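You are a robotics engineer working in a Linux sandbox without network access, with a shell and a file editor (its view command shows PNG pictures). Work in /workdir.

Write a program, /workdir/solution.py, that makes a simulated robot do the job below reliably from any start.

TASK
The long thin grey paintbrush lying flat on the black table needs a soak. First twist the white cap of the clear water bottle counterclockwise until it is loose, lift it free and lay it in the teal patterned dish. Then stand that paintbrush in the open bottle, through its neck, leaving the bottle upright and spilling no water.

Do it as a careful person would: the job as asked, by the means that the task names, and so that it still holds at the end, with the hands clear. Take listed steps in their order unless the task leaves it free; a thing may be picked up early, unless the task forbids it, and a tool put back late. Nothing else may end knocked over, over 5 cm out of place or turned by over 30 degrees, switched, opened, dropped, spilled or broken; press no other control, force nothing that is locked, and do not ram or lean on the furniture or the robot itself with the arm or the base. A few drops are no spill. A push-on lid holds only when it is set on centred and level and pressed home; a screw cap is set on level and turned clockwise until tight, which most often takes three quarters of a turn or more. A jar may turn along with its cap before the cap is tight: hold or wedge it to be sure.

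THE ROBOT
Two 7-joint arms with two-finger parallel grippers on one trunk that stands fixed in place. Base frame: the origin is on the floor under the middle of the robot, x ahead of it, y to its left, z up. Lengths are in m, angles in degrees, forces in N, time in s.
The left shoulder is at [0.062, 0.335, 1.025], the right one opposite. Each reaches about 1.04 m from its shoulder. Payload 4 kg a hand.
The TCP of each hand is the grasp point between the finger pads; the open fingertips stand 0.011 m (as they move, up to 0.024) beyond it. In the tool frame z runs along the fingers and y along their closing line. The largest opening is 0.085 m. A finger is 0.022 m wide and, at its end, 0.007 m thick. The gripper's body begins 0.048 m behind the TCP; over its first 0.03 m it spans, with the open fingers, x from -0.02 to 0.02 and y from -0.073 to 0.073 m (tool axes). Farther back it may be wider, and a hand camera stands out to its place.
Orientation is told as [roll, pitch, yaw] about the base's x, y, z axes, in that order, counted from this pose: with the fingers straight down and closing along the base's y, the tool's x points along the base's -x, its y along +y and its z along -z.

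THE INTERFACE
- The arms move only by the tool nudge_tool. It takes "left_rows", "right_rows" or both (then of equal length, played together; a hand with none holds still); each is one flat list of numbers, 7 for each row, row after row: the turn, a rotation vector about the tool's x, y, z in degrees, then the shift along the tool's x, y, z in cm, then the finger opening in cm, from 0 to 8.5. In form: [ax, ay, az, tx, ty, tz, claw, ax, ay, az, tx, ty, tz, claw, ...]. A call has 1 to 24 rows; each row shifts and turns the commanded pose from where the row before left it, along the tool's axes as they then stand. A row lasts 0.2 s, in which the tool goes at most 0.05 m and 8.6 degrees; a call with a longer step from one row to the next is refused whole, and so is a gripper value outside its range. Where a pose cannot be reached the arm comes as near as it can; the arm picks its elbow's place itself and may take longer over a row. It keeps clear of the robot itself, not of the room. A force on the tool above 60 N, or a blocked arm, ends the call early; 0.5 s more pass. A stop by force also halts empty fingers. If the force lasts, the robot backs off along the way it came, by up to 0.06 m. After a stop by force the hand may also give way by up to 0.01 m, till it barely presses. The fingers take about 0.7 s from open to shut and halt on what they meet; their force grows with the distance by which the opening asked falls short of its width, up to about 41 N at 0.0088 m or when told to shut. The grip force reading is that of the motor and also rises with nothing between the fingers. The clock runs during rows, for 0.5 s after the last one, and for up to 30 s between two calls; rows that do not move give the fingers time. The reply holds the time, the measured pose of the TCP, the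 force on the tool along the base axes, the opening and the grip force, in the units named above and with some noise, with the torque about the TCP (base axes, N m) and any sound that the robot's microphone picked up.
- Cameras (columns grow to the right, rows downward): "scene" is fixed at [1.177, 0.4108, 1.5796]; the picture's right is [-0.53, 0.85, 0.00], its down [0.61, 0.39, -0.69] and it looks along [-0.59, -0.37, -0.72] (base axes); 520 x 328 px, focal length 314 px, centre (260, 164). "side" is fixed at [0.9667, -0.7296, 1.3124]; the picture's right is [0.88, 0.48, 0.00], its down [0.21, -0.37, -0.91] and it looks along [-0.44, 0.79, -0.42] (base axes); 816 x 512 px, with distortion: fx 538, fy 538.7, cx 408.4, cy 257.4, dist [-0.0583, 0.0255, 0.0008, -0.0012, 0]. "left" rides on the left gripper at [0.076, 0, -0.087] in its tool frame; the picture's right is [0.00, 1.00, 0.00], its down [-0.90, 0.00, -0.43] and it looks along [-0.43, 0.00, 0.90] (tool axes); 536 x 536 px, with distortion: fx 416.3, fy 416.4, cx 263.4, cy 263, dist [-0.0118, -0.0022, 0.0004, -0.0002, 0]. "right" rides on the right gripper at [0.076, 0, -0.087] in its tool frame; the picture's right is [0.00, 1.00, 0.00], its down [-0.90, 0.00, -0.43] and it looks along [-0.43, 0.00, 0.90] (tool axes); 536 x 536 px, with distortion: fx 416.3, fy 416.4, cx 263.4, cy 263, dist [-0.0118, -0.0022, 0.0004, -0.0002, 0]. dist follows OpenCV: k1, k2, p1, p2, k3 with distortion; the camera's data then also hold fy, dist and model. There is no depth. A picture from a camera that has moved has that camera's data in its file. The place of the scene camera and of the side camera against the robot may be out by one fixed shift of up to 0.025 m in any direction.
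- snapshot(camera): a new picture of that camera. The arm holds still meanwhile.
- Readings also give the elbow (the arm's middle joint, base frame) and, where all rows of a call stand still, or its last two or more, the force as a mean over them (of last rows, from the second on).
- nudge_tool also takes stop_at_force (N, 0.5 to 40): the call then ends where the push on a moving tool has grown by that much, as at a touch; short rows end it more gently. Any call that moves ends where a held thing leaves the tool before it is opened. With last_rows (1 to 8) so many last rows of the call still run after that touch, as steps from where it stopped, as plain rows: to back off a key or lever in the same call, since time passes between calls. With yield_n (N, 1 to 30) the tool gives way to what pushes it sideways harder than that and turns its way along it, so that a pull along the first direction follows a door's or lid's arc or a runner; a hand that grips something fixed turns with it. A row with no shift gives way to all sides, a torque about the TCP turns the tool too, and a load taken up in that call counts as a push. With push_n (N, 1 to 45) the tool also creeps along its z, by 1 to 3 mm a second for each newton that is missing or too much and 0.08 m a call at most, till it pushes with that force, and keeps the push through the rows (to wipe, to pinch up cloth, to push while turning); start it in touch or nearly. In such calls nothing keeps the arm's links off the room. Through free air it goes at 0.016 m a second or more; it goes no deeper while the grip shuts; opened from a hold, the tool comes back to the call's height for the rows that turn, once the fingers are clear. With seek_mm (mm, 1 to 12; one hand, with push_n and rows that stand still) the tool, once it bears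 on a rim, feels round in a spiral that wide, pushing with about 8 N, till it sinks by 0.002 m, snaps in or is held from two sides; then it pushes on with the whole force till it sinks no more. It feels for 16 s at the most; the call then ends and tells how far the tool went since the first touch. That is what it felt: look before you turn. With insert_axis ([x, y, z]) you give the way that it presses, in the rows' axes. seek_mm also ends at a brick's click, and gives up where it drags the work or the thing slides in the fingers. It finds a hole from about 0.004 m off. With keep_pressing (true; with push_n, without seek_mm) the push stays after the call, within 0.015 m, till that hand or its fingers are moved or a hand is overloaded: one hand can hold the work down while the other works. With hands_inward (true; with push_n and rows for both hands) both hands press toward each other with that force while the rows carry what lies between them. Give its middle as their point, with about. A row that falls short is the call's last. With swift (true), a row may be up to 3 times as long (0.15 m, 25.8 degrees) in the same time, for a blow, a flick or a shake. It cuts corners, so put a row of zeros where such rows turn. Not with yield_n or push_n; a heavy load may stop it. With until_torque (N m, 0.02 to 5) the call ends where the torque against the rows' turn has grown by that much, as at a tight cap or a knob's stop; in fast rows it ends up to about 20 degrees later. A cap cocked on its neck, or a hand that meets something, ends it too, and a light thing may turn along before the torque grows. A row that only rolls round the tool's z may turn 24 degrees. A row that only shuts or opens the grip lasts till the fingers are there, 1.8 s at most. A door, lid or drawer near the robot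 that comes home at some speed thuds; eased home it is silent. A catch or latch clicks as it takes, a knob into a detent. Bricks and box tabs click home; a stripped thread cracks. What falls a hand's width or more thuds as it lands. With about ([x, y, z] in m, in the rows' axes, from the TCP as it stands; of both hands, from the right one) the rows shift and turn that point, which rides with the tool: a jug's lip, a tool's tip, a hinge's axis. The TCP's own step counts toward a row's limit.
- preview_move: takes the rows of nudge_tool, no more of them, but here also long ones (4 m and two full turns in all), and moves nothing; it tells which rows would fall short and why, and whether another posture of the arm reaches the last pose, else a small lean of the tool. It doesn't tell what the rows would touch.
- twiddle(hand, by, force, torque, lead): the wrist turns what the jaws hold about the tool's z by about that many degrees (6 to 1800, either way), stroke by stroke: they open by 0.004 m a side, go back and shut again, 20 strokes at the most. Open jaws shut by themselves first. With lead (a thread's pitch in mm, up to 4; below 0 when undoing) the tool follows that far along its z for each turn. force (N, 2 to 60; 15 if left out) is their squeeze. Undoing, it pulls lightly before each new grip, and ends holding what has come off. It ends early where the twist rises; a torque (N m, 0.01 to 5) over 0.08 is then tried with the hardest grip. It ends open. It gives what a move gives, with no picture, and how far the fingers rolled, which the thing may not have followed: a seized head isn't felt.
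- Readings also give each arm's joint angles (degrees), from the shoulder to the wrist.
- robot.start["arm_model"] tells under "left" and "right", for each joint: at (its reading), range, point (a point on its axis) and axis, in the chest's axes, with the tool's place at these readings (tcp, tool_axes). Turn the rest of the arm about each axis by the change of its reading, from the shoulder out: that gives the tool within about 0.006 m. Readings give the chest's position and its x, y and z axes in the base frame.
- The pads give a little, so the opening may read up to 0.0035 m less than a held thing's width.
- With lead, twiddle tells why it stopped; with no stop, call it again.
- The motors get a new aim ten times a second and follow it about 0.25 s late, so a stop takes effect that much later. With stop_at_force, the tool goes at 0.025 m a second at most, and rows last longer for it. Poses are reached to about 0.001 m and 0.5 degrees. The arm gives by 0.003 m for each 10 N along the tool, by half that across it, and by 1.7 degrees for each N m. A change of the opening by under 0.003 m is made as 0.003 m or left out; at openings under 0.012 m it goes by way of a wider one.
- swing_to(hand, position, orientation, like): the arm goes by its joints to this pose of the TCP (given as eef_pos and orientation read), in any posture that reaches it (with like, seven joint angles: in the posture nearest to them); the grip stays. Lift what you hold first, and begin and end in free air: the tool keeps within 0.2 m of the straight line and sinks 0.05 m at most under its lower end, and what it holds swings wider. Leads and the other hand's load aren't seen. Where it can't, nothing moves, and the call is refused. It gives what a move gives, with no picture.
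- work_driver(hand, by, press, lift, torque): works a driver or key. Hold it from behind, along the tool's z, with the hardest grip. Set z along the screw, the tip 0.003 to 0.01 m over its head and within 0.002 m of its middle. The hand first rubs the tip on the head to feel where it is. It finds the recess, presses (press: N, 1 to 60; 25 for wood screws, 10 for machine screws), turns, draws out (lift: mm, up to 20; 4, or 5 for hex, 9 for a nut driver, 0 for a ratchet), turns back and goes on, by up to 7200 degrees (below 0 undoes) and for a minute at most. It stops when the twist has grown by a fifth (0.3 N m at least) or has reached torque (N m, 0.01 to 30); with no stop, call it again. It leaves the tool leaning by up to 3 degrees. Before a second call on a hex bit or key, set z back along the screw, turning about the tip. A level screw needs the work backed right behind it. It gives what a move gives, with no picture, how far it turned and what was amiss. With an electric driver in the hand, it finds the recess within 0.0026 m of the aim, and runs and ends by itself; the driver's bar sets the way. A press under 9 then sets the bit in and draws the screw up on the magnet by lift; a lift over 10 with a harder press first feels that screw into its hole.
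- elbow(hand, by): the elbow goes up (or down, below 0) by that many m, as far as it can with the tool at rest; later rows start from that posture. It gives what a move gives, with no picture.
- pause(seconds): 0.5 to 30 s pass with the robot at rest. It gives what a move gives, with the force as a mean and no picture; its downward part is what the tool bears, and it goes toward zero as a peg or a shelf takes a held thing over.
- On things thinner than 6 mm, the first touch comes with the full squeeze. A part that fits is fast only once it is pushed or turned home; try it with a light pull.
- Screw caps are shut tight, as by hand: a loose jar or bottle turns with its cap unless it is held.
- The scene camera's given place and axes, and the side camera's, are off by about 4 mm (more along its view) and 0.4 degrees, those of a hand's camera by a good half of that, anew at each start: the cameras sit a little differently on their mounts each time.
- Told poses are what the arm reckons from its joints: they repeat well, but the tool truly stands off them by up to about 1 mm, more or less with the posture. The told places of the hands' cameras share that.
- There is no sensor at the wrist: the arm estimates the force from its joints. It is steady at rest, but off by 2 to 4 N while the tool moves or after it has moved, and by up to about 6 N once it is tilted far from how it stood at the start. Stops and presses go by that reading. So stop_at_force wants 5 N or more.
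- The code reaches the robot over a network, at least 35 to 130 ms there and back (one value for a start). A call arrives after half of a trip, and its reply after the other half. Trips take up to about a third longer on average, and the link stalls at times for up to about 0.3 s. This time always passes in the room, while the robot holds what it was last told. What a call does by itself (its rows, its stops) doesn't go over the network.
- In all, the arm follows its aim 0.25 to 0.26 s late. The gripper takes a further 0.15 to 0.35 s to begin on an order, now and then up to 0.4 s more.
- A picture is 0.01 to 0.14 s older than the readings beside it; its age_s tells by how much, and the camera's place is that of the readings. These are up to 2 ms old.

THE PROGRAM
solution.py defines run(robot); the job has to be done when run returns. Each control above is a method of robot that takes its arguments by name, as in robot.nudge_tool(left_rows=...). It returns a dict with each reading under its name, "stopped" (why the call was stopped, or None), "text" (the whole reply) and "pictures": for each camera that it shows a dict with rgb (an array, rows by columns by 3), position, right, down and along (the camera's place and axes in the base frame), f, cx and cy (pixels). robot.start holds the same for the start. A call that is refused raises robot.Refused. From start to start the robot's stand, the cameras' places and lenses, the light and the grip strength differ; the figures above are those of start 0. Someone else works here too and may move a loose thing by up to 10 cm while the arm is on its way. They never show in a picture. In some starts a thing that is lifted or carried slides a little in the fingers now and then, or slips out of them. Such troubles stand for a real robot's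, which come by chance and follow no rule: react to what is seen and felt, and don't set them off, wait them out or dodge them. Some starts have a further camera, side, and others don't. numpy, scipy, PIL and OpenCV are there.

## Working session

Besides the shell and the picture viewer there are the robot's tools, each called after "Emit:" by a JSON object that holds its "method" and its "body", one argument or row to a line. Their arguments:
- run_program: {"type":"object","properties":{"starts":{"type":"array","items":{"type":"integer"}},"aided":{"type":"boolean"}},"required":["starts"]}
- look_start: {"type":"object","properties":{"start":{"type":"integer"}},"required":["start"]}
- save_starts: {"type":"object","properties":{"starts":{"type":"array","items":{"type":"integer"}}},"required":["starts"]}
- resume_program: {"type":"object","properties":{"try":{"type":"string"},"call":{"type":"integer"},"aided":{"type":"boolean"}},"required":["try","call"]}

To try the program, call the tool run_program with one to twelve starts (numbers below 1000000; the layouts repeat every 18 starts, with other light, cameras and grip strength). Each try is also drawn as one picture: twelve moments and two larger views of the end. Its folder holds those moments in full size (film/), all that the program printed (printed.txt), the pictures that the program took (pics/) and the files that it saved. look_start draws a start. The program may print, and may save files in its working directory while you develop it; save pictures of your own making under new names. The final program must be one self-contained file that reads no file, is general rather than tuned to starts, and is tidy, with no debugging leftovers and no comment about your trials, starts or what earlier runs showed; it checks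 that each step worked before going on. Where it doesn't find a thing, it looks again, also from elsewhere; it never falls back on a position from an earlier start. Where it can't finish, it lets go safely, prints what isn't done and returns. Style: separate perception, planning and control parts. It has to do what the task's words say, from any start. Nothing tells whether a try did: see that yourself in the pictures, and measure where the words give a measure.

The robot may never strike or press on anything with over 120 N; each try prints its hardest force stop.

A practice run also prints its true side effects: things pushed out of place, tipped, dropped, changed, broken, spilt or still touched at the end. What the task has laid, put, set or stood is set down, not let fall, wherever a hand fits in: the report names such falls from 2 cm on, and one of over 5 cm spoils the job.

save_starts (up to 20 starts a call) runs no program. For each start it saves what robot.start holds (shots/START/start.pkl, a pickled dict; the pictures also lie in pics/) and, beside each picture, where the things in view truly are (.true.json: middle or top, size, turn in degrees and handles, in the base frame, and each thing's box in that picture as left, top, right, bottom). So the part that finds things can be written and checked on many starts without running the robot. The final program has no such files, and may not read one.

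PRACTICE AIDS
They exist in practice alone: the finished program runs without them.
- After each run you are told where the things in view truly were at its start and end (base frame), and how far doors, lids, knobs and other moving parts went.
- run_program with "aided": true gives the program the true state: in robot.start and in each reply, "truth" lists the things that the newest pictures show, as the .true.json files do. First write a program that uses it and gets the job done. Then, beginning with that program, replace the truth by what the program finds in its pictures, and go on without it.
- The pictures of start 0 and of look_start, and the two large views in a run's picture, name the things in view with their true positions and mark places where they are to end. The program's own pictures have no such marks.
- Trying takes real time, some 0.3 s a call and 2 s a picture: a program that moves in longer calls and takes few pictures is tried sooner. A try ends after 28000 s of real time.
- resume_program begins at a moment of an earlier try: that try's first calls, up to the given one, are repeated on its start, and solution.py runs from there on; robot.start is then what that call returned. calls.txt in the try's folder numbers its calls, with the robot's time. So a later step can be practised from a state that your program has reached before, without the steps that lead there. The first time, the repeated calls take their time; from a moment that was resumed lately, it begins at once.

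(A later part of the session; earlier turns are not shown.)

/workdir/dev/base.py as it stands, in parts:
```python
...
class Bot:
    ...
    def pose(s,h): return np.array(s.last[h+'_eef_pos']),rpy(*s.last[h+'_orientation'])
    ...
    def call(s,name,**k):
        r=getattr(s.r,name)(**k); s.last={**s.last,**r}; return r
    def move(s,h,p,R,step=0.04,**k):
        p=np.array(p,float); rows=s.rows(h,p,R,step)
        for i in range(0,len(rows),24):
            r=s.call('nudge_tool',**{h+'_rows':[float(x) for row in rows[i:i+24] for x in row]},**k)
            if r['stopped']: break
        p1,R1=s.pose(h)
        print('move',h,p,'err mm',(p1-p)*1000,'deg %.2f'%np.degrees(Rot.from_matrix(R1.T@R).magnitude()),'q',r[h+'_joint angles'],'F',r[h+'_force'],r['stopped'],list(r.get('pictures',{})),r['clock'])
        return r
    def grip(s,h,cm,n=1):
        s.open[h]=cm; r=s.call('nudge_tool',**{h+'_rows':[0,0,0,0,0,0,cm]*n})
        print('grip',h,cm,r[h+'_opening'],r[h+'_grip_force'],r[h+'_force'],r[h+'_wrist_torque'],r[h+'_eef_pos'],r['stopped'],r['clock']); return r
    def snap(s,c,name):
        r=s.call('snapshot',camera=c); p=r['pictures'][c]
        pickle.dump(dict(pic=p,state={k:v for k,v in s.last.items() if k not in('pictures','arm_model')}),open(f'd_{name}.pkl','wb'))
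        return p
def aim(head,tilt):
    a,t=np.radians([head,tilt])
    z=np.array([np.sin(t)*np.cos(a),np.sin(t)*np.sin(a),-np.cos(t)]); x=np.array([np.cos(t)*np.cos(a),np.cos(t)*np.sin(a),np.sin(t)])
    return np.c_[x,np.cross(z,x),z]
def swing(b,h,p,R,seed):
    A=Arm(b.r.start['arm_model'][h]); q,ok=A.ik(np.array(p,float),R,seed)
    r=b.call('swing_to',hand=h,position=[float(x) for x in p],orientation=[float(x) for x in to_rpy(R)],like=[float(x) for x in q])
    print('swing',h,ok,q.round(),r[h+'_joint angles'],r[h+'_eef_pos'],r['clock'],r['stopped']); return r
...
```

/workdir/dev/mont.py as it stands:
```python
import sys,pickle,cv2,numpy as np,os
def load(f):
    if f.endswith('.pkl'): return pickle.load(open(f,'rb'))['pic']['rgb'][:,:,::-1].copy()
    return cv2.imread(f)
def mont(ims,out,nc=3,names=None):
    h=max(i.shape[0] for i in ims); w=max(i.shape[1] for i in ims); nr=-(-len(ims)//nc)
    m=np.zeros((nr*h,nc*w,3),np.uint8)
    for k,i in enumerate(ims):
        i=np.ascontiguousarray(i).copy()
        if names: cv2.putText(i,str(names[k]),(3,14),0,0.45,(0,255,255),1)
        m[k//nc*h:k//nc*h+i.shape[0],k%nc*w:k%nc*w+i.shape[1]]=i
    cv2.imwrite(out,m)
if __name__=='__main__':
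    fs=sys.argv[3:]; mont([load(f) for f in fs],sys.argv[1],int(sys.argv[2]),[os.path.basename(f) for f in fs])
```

```bash
cd /workdir; cat > dev/e3.py <<'EOF'
def roll(R,a): return R@Rot.from_euler('z',a,degrees=True).as_matrix()
def tr(b,cam='right',names=('water bottle','bottle cap','grey paintbrush')):
    r=b.call('snapshot',camera=cam)
    for t in r['truth']:
        if t['name'] in names: print('     ',t['name'],t['centre'],t['yaw'],t['tilt'],t['foot_top_z'],end='')
    print()
def run(robot):
    import pickle
    b=Bot(robot); b.open={'left':0,'right':0}
    B=np.array([0.77,-0.09,0])
    p,R=b.pose('right')
    b.move('right',p+[0,0,0.04],R,step=0.01,stop_at_force=8); b.snap('right','r0'); tr(b)
    b.move('right',(0.74,-0.21,0.98),aim(20,30))
    b.move('right',(0.752,-0.314,0.80),aim(5,30)); b.snap('right','r1'); tr(b)
    b.move('right',(0.752,-0.314,0.76),aim(5,30),step=0.003,stop_at_force=5); tr(b)
    b.grip('right',5.5); b.snap('right','r2'); tr(b)
    b.move('right',(0.752,-0.314,0.87),aim(5,30)); b.grip('right',8.5); b.snap('right','r3'); tr(b)
    b.move('right',(0.72,-0.25,1.02),aim(19,30))
    b.move('right',(0.75,-0.097,1.0),aim(19,30)); b.snap('right','r4')
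    b.grip('left',8.5); tr(b)
    p,R=b.pose('left'); b.move('left',p-R[:,2]*0.13,R,step=0.02)
    b.snap('right','r5')
    b.move('left',(0.6,0.1,0.95),aim(-25,70))
    b.move('left',(0.65,0.37,0.9),aim(0,25))
    b.open['left']=3
    b.move('left',(0.652,0.37,0.80),aim(0,0))
    b.move('left',(0.652,0.37,0.80),aim(0,0)); b.snap('left','l0')
    b.move('left',(0.652,0.37,0.755),aim(0,0),step=0.003,stop_at_force=6); b.snap('left','l1')
    p,R=b.pose('left'); b.move('left',(0.652,0.37,0.7655),aim(0,0))
    b.grip('left',0); b.snap('left','l2'); tr(b,'left')
    b.move('left',(0.652,0.37,0.95),aim(0,0)); b.snap('left','l3'); tr(b,'left')
    RI=roll(aim(-55,90),180)
    b.move('left',(0.72,0.15,1.05),RI); tr(b,'left')
    b.move('right',(0.68,-0.2,1.02),aim(50,60))
    b.move('left',B+[0,0,1.14]-RI[:,2]*0.02,RI)
    b.move('left',B+[0,0,1.14]-RI[:,2]*0.02,RI); b.snap('left','l4'); b.snap('right','r6'); tr(b)
    b.move('right',(0.72,-0.17,0.99),aim(55,70)); b.snap('right','r7')
    b.move('right',(0.67,-0.1,0.99),aim(5,70)); b.snap('right','r8')
EOF
cat dev/base.py dev/e3.py > solution.py
```

```text
(no output)
```

Emit:
{"method": "resume_program", "body": {
  "try": "003_start0",
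  "call": 63,
  "aided": true
}}

```text
start 0: the program ran to its end; ended at 140 s after 49 calls; force stops 0; side effects: brush long is still touched; picture: runs/004_start0/film.png
truly, at the start (base frame, m): water bottle middle [0.77, -0.09, 0.832], turned -90.0 degrees; grey paintbrush middle [0.74, 0.37, 0.746], turned 0.0 degrees
truly, at the end (base frame, m): water bottle middle [0.771, -0.09, 0.832], turned -88.0 degrees; grey paintbrush middle [0.771, -0.088, 1.051], turned 105.0 degrees; bottle cap middle [0.752, -0.314, 0.764], turned -118.0 degrees; patterned dish middle [0.752, -0.314, 0.75], turned 166.0 degrees; filler crumb middle [0.912, -0.082, 0.741], turned -39.0 degrees; stencilled serif letter middle [0.813, 0.157, 0.755], turned -90.0 degrees; daisy letter middle [0.938, 0.024, 0.758], turned -90.0 degrees; flowered mug middle [1.011, -0.145, 0.791], turned -154.0 degrees
9] F [1.1, -0.6, -0.1] None [] 118.0
move left [0.652 0.37  0.8  ] err mm [-0.3  0.4 -1.3] deg 0.32 q [-5.7, 52.4, -3.1, 71.2, 2.9, 56.8, 2.1] F [1.1, 0.0, 0.7] None [] 118.8
move left [0.652 0.37  0.755] err mm [-0.1  0.1  8.4] deg 0.28 q [-5.3, 55.1, -2.8, 73.0, 3.1, 51.8, 1.8] F [0.3, -0.3, 1.7] stopped in row 15 (left hand): the force on the tool changed by as much as was asked; the commanded pose now lies on the row's line, as far along as the tool got [] 122.5
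move left [0.652  0.37   0.7655] err mm [-0.1  0.2 -0.4] deg 0.22 q [-5.5, 55.2, -2.9, 72.3, 3.0, 52.8, 2.1] F [0.8, -1.0, 0.0] None [] 123.4
grip left 0 0.0088 40.5 [0.7, -1.1, 0.0] [0.12, 0.2, 0.0] [0.6521, 0.3701, 0.7653] None 124.8
      water bottle [0.771, -0.09, 0.832] -88.0 0 [0.74, 0.925]      grey paintbrush [0.74, 0.37, 0.746] 0.0 1 [0.738, 0.753]      bottle cap [0.752, -0.314, 0.764] -118.0 0 [0.745, 0.784]
move left [0.652 0.37  0.95 ] err mm [-0.7 -0.8  0.2] deg 0.10 q [-5.4, 43.1, -3.2, 60.3, 2.2, 76.7, 2.6] F [1.1, -0.7, 1.4] None [] 126.8
      water bottle [0.771, -0.09, 0.832] -88.0 0 [0.74, 0.925]      grey paintbrush [0.739, 0.37, 0.931] 0.0 1 [0.923, 0.939]      bottle cap [0.752, -0.314, 0.764] -118.0 0 [0.745, 0.784]
move left [0.72 0.15 1.05] err mm [ 0.   0.4 -0.8] deg 0.10 q [-29.7, 53.6, -34.4, 97.2, -100.6, 53.5, -24.5] F [3.1, 0.6, 0.7] None [] 131.6
      water bottle [0.771, -0.09, 0.832] -88.0 0 [0.74, 0.925]      grey paintbrush [0.731, 0.135, 0.961] 127.0 89 [0.861, 1.062]      bottle cap [0.752, -0.314, 0.764] -118.0 0 [0.745, 0.784]
move right [ 0.68 -0.2   1.02] err mm [-0.2 -0.3  0.3] deg 0.46 q [-48.6, 53.5, -71.2, 98.7, 7.4, 15.2, 52.7] F [0.5, 0.1, -1.0] None [] 133.7
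move left [ 0.7585 -0.0736  1.14  ] err mm [ 0.5715 -0.583  -0.7   ] deg 0.20 q [-4.8, 50.5, -39.0, 82.1, -120.1, 33.0, -22.0] F [2.4, 0.4, 2.1] None [] 135.7
move left [ 0.7585 -0.0736  1.14  ] err mm [-0.5285  0.317   0.2   ] deg 0.50 q [-4.6, 50.0, -38.6, 82.6, -121.6, 33.2, -20.5] F [2.3, -1.3, 1.3] None [] 136.5
      water bottle [0.771, -0.09, 0.832] -88.0 0 [0.74, 0.925]      grey paintbrush [0.77, -0.088, 1.051] 104.0 89 [0.951, 1.151]      bottle cap [0.752, -0.314, 0.764] -118.0 0 [0.745, 0.784]
move right [ 0.72 -0.17  0.99] err mm [0.2 0.2 0.9] deg 0.22 q [-45.4, 71.3, -76.5, 93.2, 12.5, 12.6, 62.2] F [0.6, 0.0, 0.1] None [] 137.8
move right [ 0.67 -0.1   0.99] err mm [ 0.2 -0.5  0.4] deg 0.34 q [-1.1, 45.3, -49.5, 117.4, -42.4, -66.8, 45.9] F [-1.1, 0.2, -0.3] None [] 140.2
```

```bash
cd /workdir; d=runs/004_start0; head -22 $d/printed.txt | cut -c1-230 | grep -v '^move left'; python3 dev/mont.py /tmp/a.png 3 $d/d_r{1,3,4,5,6,7}.pkl $d/d_l{0,3,4}.pkl
```

```text
move right [ 0.7699 -0.0904  0.9874] err mm [ 0.3  0.3 -0.3] deg 0.00 q [-0.5, 58.4, -33.8, 35.9, 4.6, 71.6, 54.0] F [0.2, 0.6, -0.8] None [] 91.6
      water bottle [0.771, -0.089, 0.832] -88.0 0 [0.74, 0.925]      grey paintbrush [0.74, 0.37, 0.746] 0.0 1 [0.738, 0.754]      bottle cap [0.77, -0.09, 0.981] -51.0 1 [0.961, 1.001]
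move right [ 0.74 -0.21  0.98] err mm [-0.3 -0.8  0. ] deg 0.20 q [-1.3, 37.0, -14.4, 75.6, 4.0, 38.8, 9.5] F [-0.1, 0.1, 0.7] None [] 93.8
move right [ 0.752 -0.314  0.8  ] err mm [-0.4  0.2  0.5] deg 0.17 q [-2.8, 50.0, -5.0, 86.5, 3.8, 13.7, 2.1] F [-0.3, 1.4, 0.5] None [] 95.8
      water bottle [0.771, -0.089, 0.832] -88.0 0 [0.74, 0.925]      grey paintbrush [0.74, 0.37, 0.746] 0.0 1 [0.738, 0.754]      bottle cap [0.752, -0.313, 0.795] -116.0 4 [0.774, 0.816]
move right [ 0.752 -0.314  0.76 ] err mm [ 0.4  0.8 11.4] deg 0.10 q [-2.4, 53.0, -4.4, 86.8, 4.0, 10.5, 2.0] F [-1.4, 1.2, 0.2] stopped in row 13 (right hand): the force on the tool changed by as much as was asked; the commanded 
      water bottle [0.771, -0.09, 0.832] -88.0 0 [0.74, 0.925]      grey paintbrush [0.74, 0.37, 0.746] 0.0 1 [0.738, 0.754]      bottle cap [0.752, -0.312, 0.766] -116.0 4 [0.745, 0.787]
grip right 5.5 0.0553 0.0 [-1.2, 1.2, 0.1] [-0.14, -0.11, 0.0] [0.7526, -0.3132, 0.7714] None 100.7
      water bottle [0.771, -0.089, 0.832] -88.0 0 [0.74, 0.925]      grey paintbrush [0.74, 0.37, 0.746] 0.0 1 [0.738, 0.754]      bottle cap [0.752, -0.314, 0.764] -118.0 0 [0.745, 0.784]
move right [ 0.752 -0.314  0.87 ] err mm [-0.8  0.5  0. ] deg 0.28 q [-2.7, 43.6, -5.2, 84.2, 3.5, 22.5, 2.1] F [-1.2, -0.2, -0.1] None [] 102.3
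grip right 8.5 0.0853 0.1 [-1.2, -0.3, -0.2] [0.16, -0.05, 0.09] [0.7512, -0.3135, 0.8701] None 103.7
      water bottle [0.771, -0.089, 0.832] -88.0 0 [0.74, 0.925]      grey paintbrush [0.74, 0.37, 0.746] 0.0 1 [0.738, 0.754]      bottle cap [0.752, -0.314, 0.764] -118.0 0 [0.745, 0.784]
move right [ 0.72 -0.25  1.02] err mm [ 0.8 -0.1 -0.7] deg 0.33 q [-5.6, 32.1, -15.2, 76.7, 2.1, 43.0, 12.4] F [-1.0, 0.3, 0.9] None [] 105.5
move right [ 0.75  -0.097  1.   ] err mm [ 0.1 -0.1  1.7] deg 0.22 q [14.2, 40.2, -8.5, 64.6, 7.7, 45.6, -4.3] F [-0.2, 0.2, -0.3] None [] 106.9
grip left 8.5 0.0848 0.0 [1.1, -0.8, 1.8] [0.17, 0.21, -0.03] [0.7699, -0.0897, 0.8208] None 108.4
      water bottle [0.771, -0.09, 0.832] -88.0 0 [0.74, 0.925]      grey paintbrush [0.74, 0.37, 0.746] 0.0 1 [0.738, 0.754]      bottle cap [0.752, -0.314, 0.764] -118.0 0 [0.745, 0.784]
```

View /tmp/a.png

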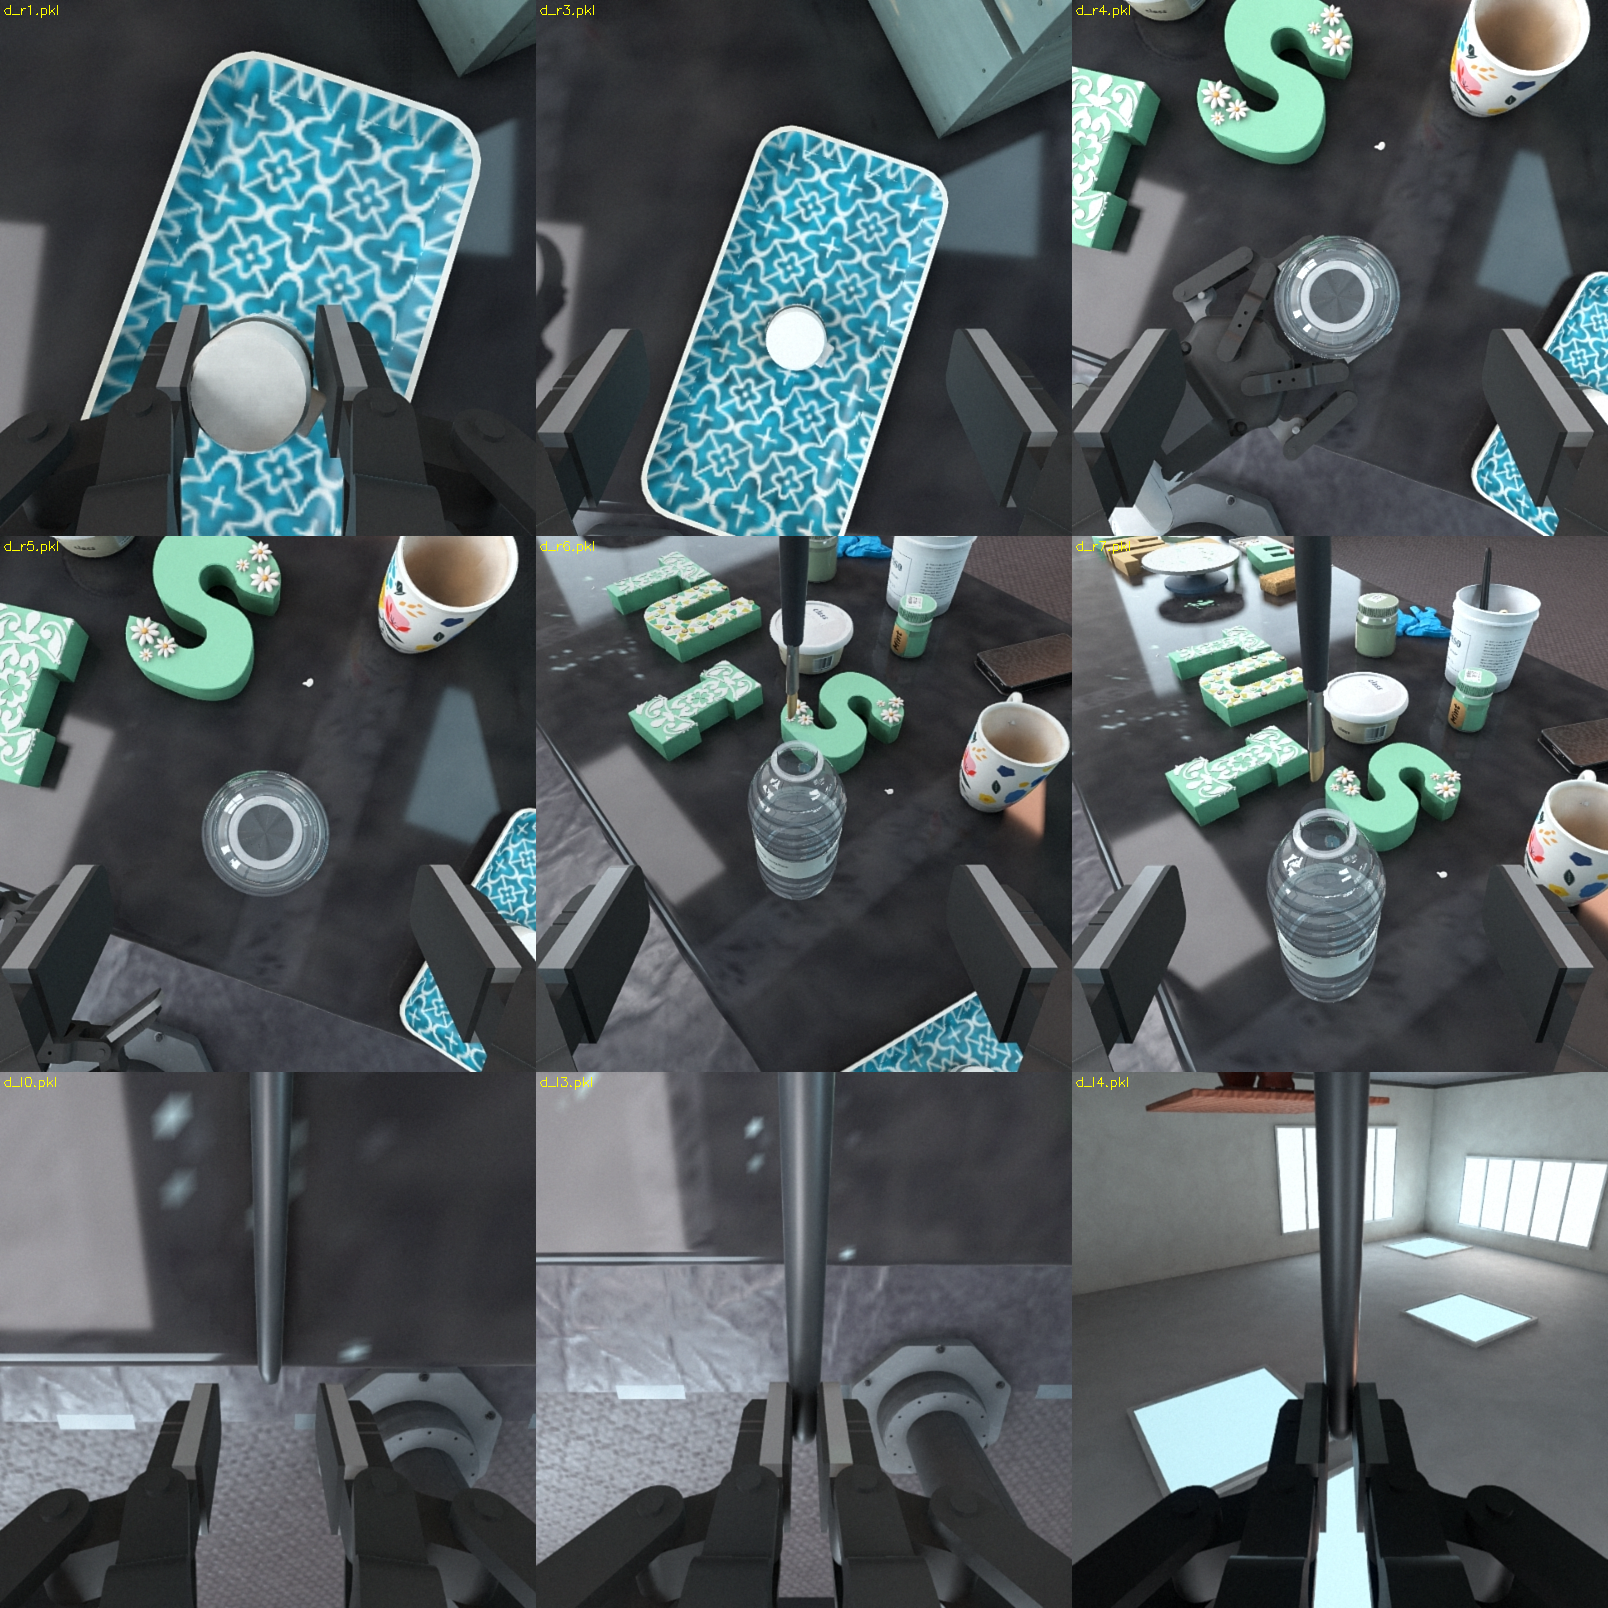

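```bash
cd /workdir; cat > dev/e4.py <<'EOF'
def roll(R,a): return R@Rot.from_euler('z',a,degrees=True).as_matrix()
T={}
def look(b,cam,name):
    b.snap(cam,name)
    for t in b.last['truth']:
        o=T.get(t['name']); 
        if o is not None and t['name'] in('water bottle','bottle cap','grey paintbrush','patterned dish','flowered mug') or t['name'].endswith('letter') and o is not None:
            d=np.linalg.norm(np.array(o['centre'])-t['centre'])
            if d>0.004: print('@',name,b.last['clock'],t['name'],o['centre'],'->',t['centre'],t['yaw'],t['tilt'])
        T[t['name']]=t
def C(n): return np.array(T[n]['centre'])
def camat(p,R): return np.array(p)-R@[0.076,0,-0.087]
def bearing(h,p): return np.degrees(np.arctan2(p[1]-(0.335 if h=='left' else -0.335),p[0]-0.062))
def up(b,cm,n=2,claw=0):
    _,R=b.pose('right'); w=R.T@np.array([0,0,1.])
    return b.call('nudge_tool',right_rows=([0,0,0]+list(w*cm/n)+[claw])*n+[0,0,0,0,0,0,claw]*3)
def run(robot):
    b=Bot(robot); Z=np.array([0,0,1.])
    for t in robot.start['truth']: T[t['name']]=t
    swing(b,'left',(0.64,0.28,1.1),aim(0,30),[0,20,0,90,0,40,0]); look(b,'left','01_lsurvey')
    swing(b,'right',(0.66,-0.18,1.2),aim(10,30),[10,20,0,70,0,50,0]); look(b,'right','02_rsurvey')
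    def B(): return C('water bottle')*[1,1,0]
    for k in range(3):
        B0=B(); br=bearing('right',B0); Rr=aim(br,35)
        b.move('right',camat(B0+[0,0,1.16]+Rr[:,1]*0.04,Rr),Rr); look(b,'right','03_cap_a')
        b.move('right',camat(B0+[0,0,1.13],Rr),Rr); look(b,'right','04_cap_b')
        if np.linalg.norm(B()-B0)>0.004: continue
        R=aim(bearing('left',B0)-5,88)
        b.move('left',B0+[0,0,0.87]-R[:,2]*0.17,R); look(b,'right','05_cap_c')
        if np.linalg.norm(B()-B0)>0.004: continue
        b.move('left',B0+[0,0,0.82]-R[:,2]*0.08,R); look(b,'right','06_cap_d')
        if np.linalg.norm(B()-B0)>0.004: b.move('left',B0+[0,0,0.87]-R[:,2]*0.2,R); continue
        break
    b.move('left',B0+[0,0,0.82],R,step=0.015); look(b,'right','07_cap_e')
    b.grip('left',0); look(b,'right','08_cap_f'); B0=B()
    b.open['right']=5.5; h=0.941
    b.move('right',B0+[0,0,1.0],aim(br-50,32))
    for k in range(5):
        b.move('right',B0+[0,0,h],aim(br-50,32),step=0.02)
        if k==0: look(b,'right','09_cap_g')
        b.grip('right',0)
        _,R=b.pose('right'); w=R.T@Z
        r=b.call('nudge_tool',right_rows=(list(w*100/16)+list(w*0.11/16)+[0])*16); z0=r['right_eef_pos'][2]; f0=r['right_force']
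        r=up(b,0.4); print('pull',k,'rise %.4f'%(r['right_eef_pos'][2]-z0),f0,r['right_force'],r['right_wrist_torque'],r['right_opening'])
        if r['right_eef_pos'][2]-z0>0.002: break
        up(b,-0.4); b.grip('right',5.5); h+=0.0011
        b.move('right',B0+[0,0,h],aim(br,32))
    p,R=b.pose('right'); b.move('right',p+[0,0,0.04],R,step=0.01,stop_at_force=8); look(b,'right','10_lifted')
    D=C('patterned dish')*[1,1,0]; Rd=aim(bearing('right',D)+10,32)
    b.move('right',(D+B0)/2+[0,0,0.97],Rd); look(b,'right','11_carry')
    for nm,z in(('12_dish',0.88),('13_dish',0.80),('14_dish',0.795)):
        D=C('patterned dish')*[1,1,0]; b.move('right',D+[0,0,z],Rd); look(b,'right',nm); print('   held',b.last['right_opening'],C('bottle cap')-b.pose('right')[0],T['bottle cap']['tilt'])
    b.move('right',D+[0,0,0.765],Rd,step=0.003,stop_at_force=5); b.grip('right',5.5)
    b.open['right']=8.5; b.move('right',D+[0,0,0.95],Rd); look(b,'right','15_placed')
    b.move('right',(D+B0)/2+[0,0,1.03],Rr)
    b.move('right',camat(B0+[0,0,1.11],Rr),Rr); look(b,'right','16_neck_a')
    b.grip('left',8.5); p,R=b.pose('left'); b.move('left',p-R[:,2]*0.13,R,step=0.02); look(b,'right','17_neck_b')
    b.move('right',camat(B0+[0,-0.12,1.2],Rr),Rr); look(b,'right','18_neck_c')
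    b.move('left',(0.6,0.1,0.97),aim(-25,60))
    def hd(): a=T['grey paintbrush']['yaw']; return a,np.array([np.cos(np.radians(a)),np.sin(np.radians(a)),0])
    for k in range(3):
        P=C('grey paintbrush'); a,u=hd(); R=aim(a,30)
        b.move('left',camat(P*[1,1,0]-u*0.09+[0,0,1.1],R),R); look(b,'left','19_brush_a')
        if np.linalg.norm(C('grey paintbrush')-P)>0.004: continue
        b.move('left',camat(P*[1,1,0]-u*0.06+[0,0,0.98],R),R); look(b,'left','20_brush_b')
        if np.linalg.norm(C('grey paintbrush')-P)>0.004: continue
        G=P*[1,1,0]-u*0.088; b.open['left']=3
        b.move('left',G+[0,0,0.80],aim(a,0)); look(b,'left','21_brush_c')
        if np.linalg.norm(C('grey paintbrush')-P)>0.004: b.open['left']=8.5; continue
        break
    b.move('left',G+[0,0,0.7655],aim(a,0),step=0.01); b.move('left',G+[0,0,0.7655],aim(a,0))
    b.grip('left',0); look(b,'left','22_grip')
    def held(): 
        p,R=b.pose('left'); print('   held',b.last['left_opening'],R.T@(C('grey paintbrush')-p),T['grey paintbrush']['tilt'])
    held()
    b.move('left',G+[0,0,0.95],aim(a,0)); look(b,'left','23_lift'); held()
    RI=roll(aim(bearing('left',B())-24,90),180)
    b.move('left',(0.72,0.15,1.05),RI); look(b,'left','24_turn'); held()
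    b.move('left',B()+[0,0.12,1.14]-RI[:,2]*0.02,RI);look(b,'left','25_near'); held()
    def view(hd,tilt,dist,z,name):
        R=aim(hd,tilt); al=R@[-0.43,0,0.9]
        b.move('right',camat(B()+[0,0,z]-al*dist,R),R); look(b,'right',name)
    view(45,75,0.2,0.9,'26_ins_a')
    b.move('left',B()+[0,0,1.14]-RI[:,2]*0.02,RI);look(b,'right','27_ins_b'); held()
    view(95,75,0.2,0.9,'28_ins_c')
    p,R=b.pose('left'); c=C('grey paintbrush'); u=c-(p+R[:,2]*0.02); u/=np.linalg.norm(u); tip=c+0.1*u
    b.move('left',p+(B()+[0,0,0.935]-tip),RI); look(b,'right','29_ins_d')
    p,R=b.pose('left')
    b.move('left',p-[0,0,0.03],RI,step=0.005,stop_at_force=5); look(b,'right','30_ins_e')
    b.move('left',B()+[0,0,0.941]-RI[:,2]*0.02,RI,step=0.01,stop_at_force=5); look(b,'right','31_ins_f'); look(b,'left','32_ins_g'); held(); print(T['grey paintbrush'])
    b.grip('left',4); p,R=b.pose('left'); b.move('left',p+[0,0,0.05],R); look(b,'right','33_end'); print(T['grey paintbrush'])
    b.move('left',(0.62,0.15,1.05),R); look(b,'right','34_end')
EOF
cat dev/base.py dev/e4.py > solution.py; sed -i "s/^        print('move',h,p.*/        if r['stopped'] or np.linalg.norm(p1-p)>0.004: print('move',h,p,(p1-p)*1000,r[h+'_joint angles'],r[h+'_force'],(r['stopped'] or '')[:80],r['clock'])/; s/^    print('swing'.*/    return r/" solution.py
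```

```text
(no output)
```

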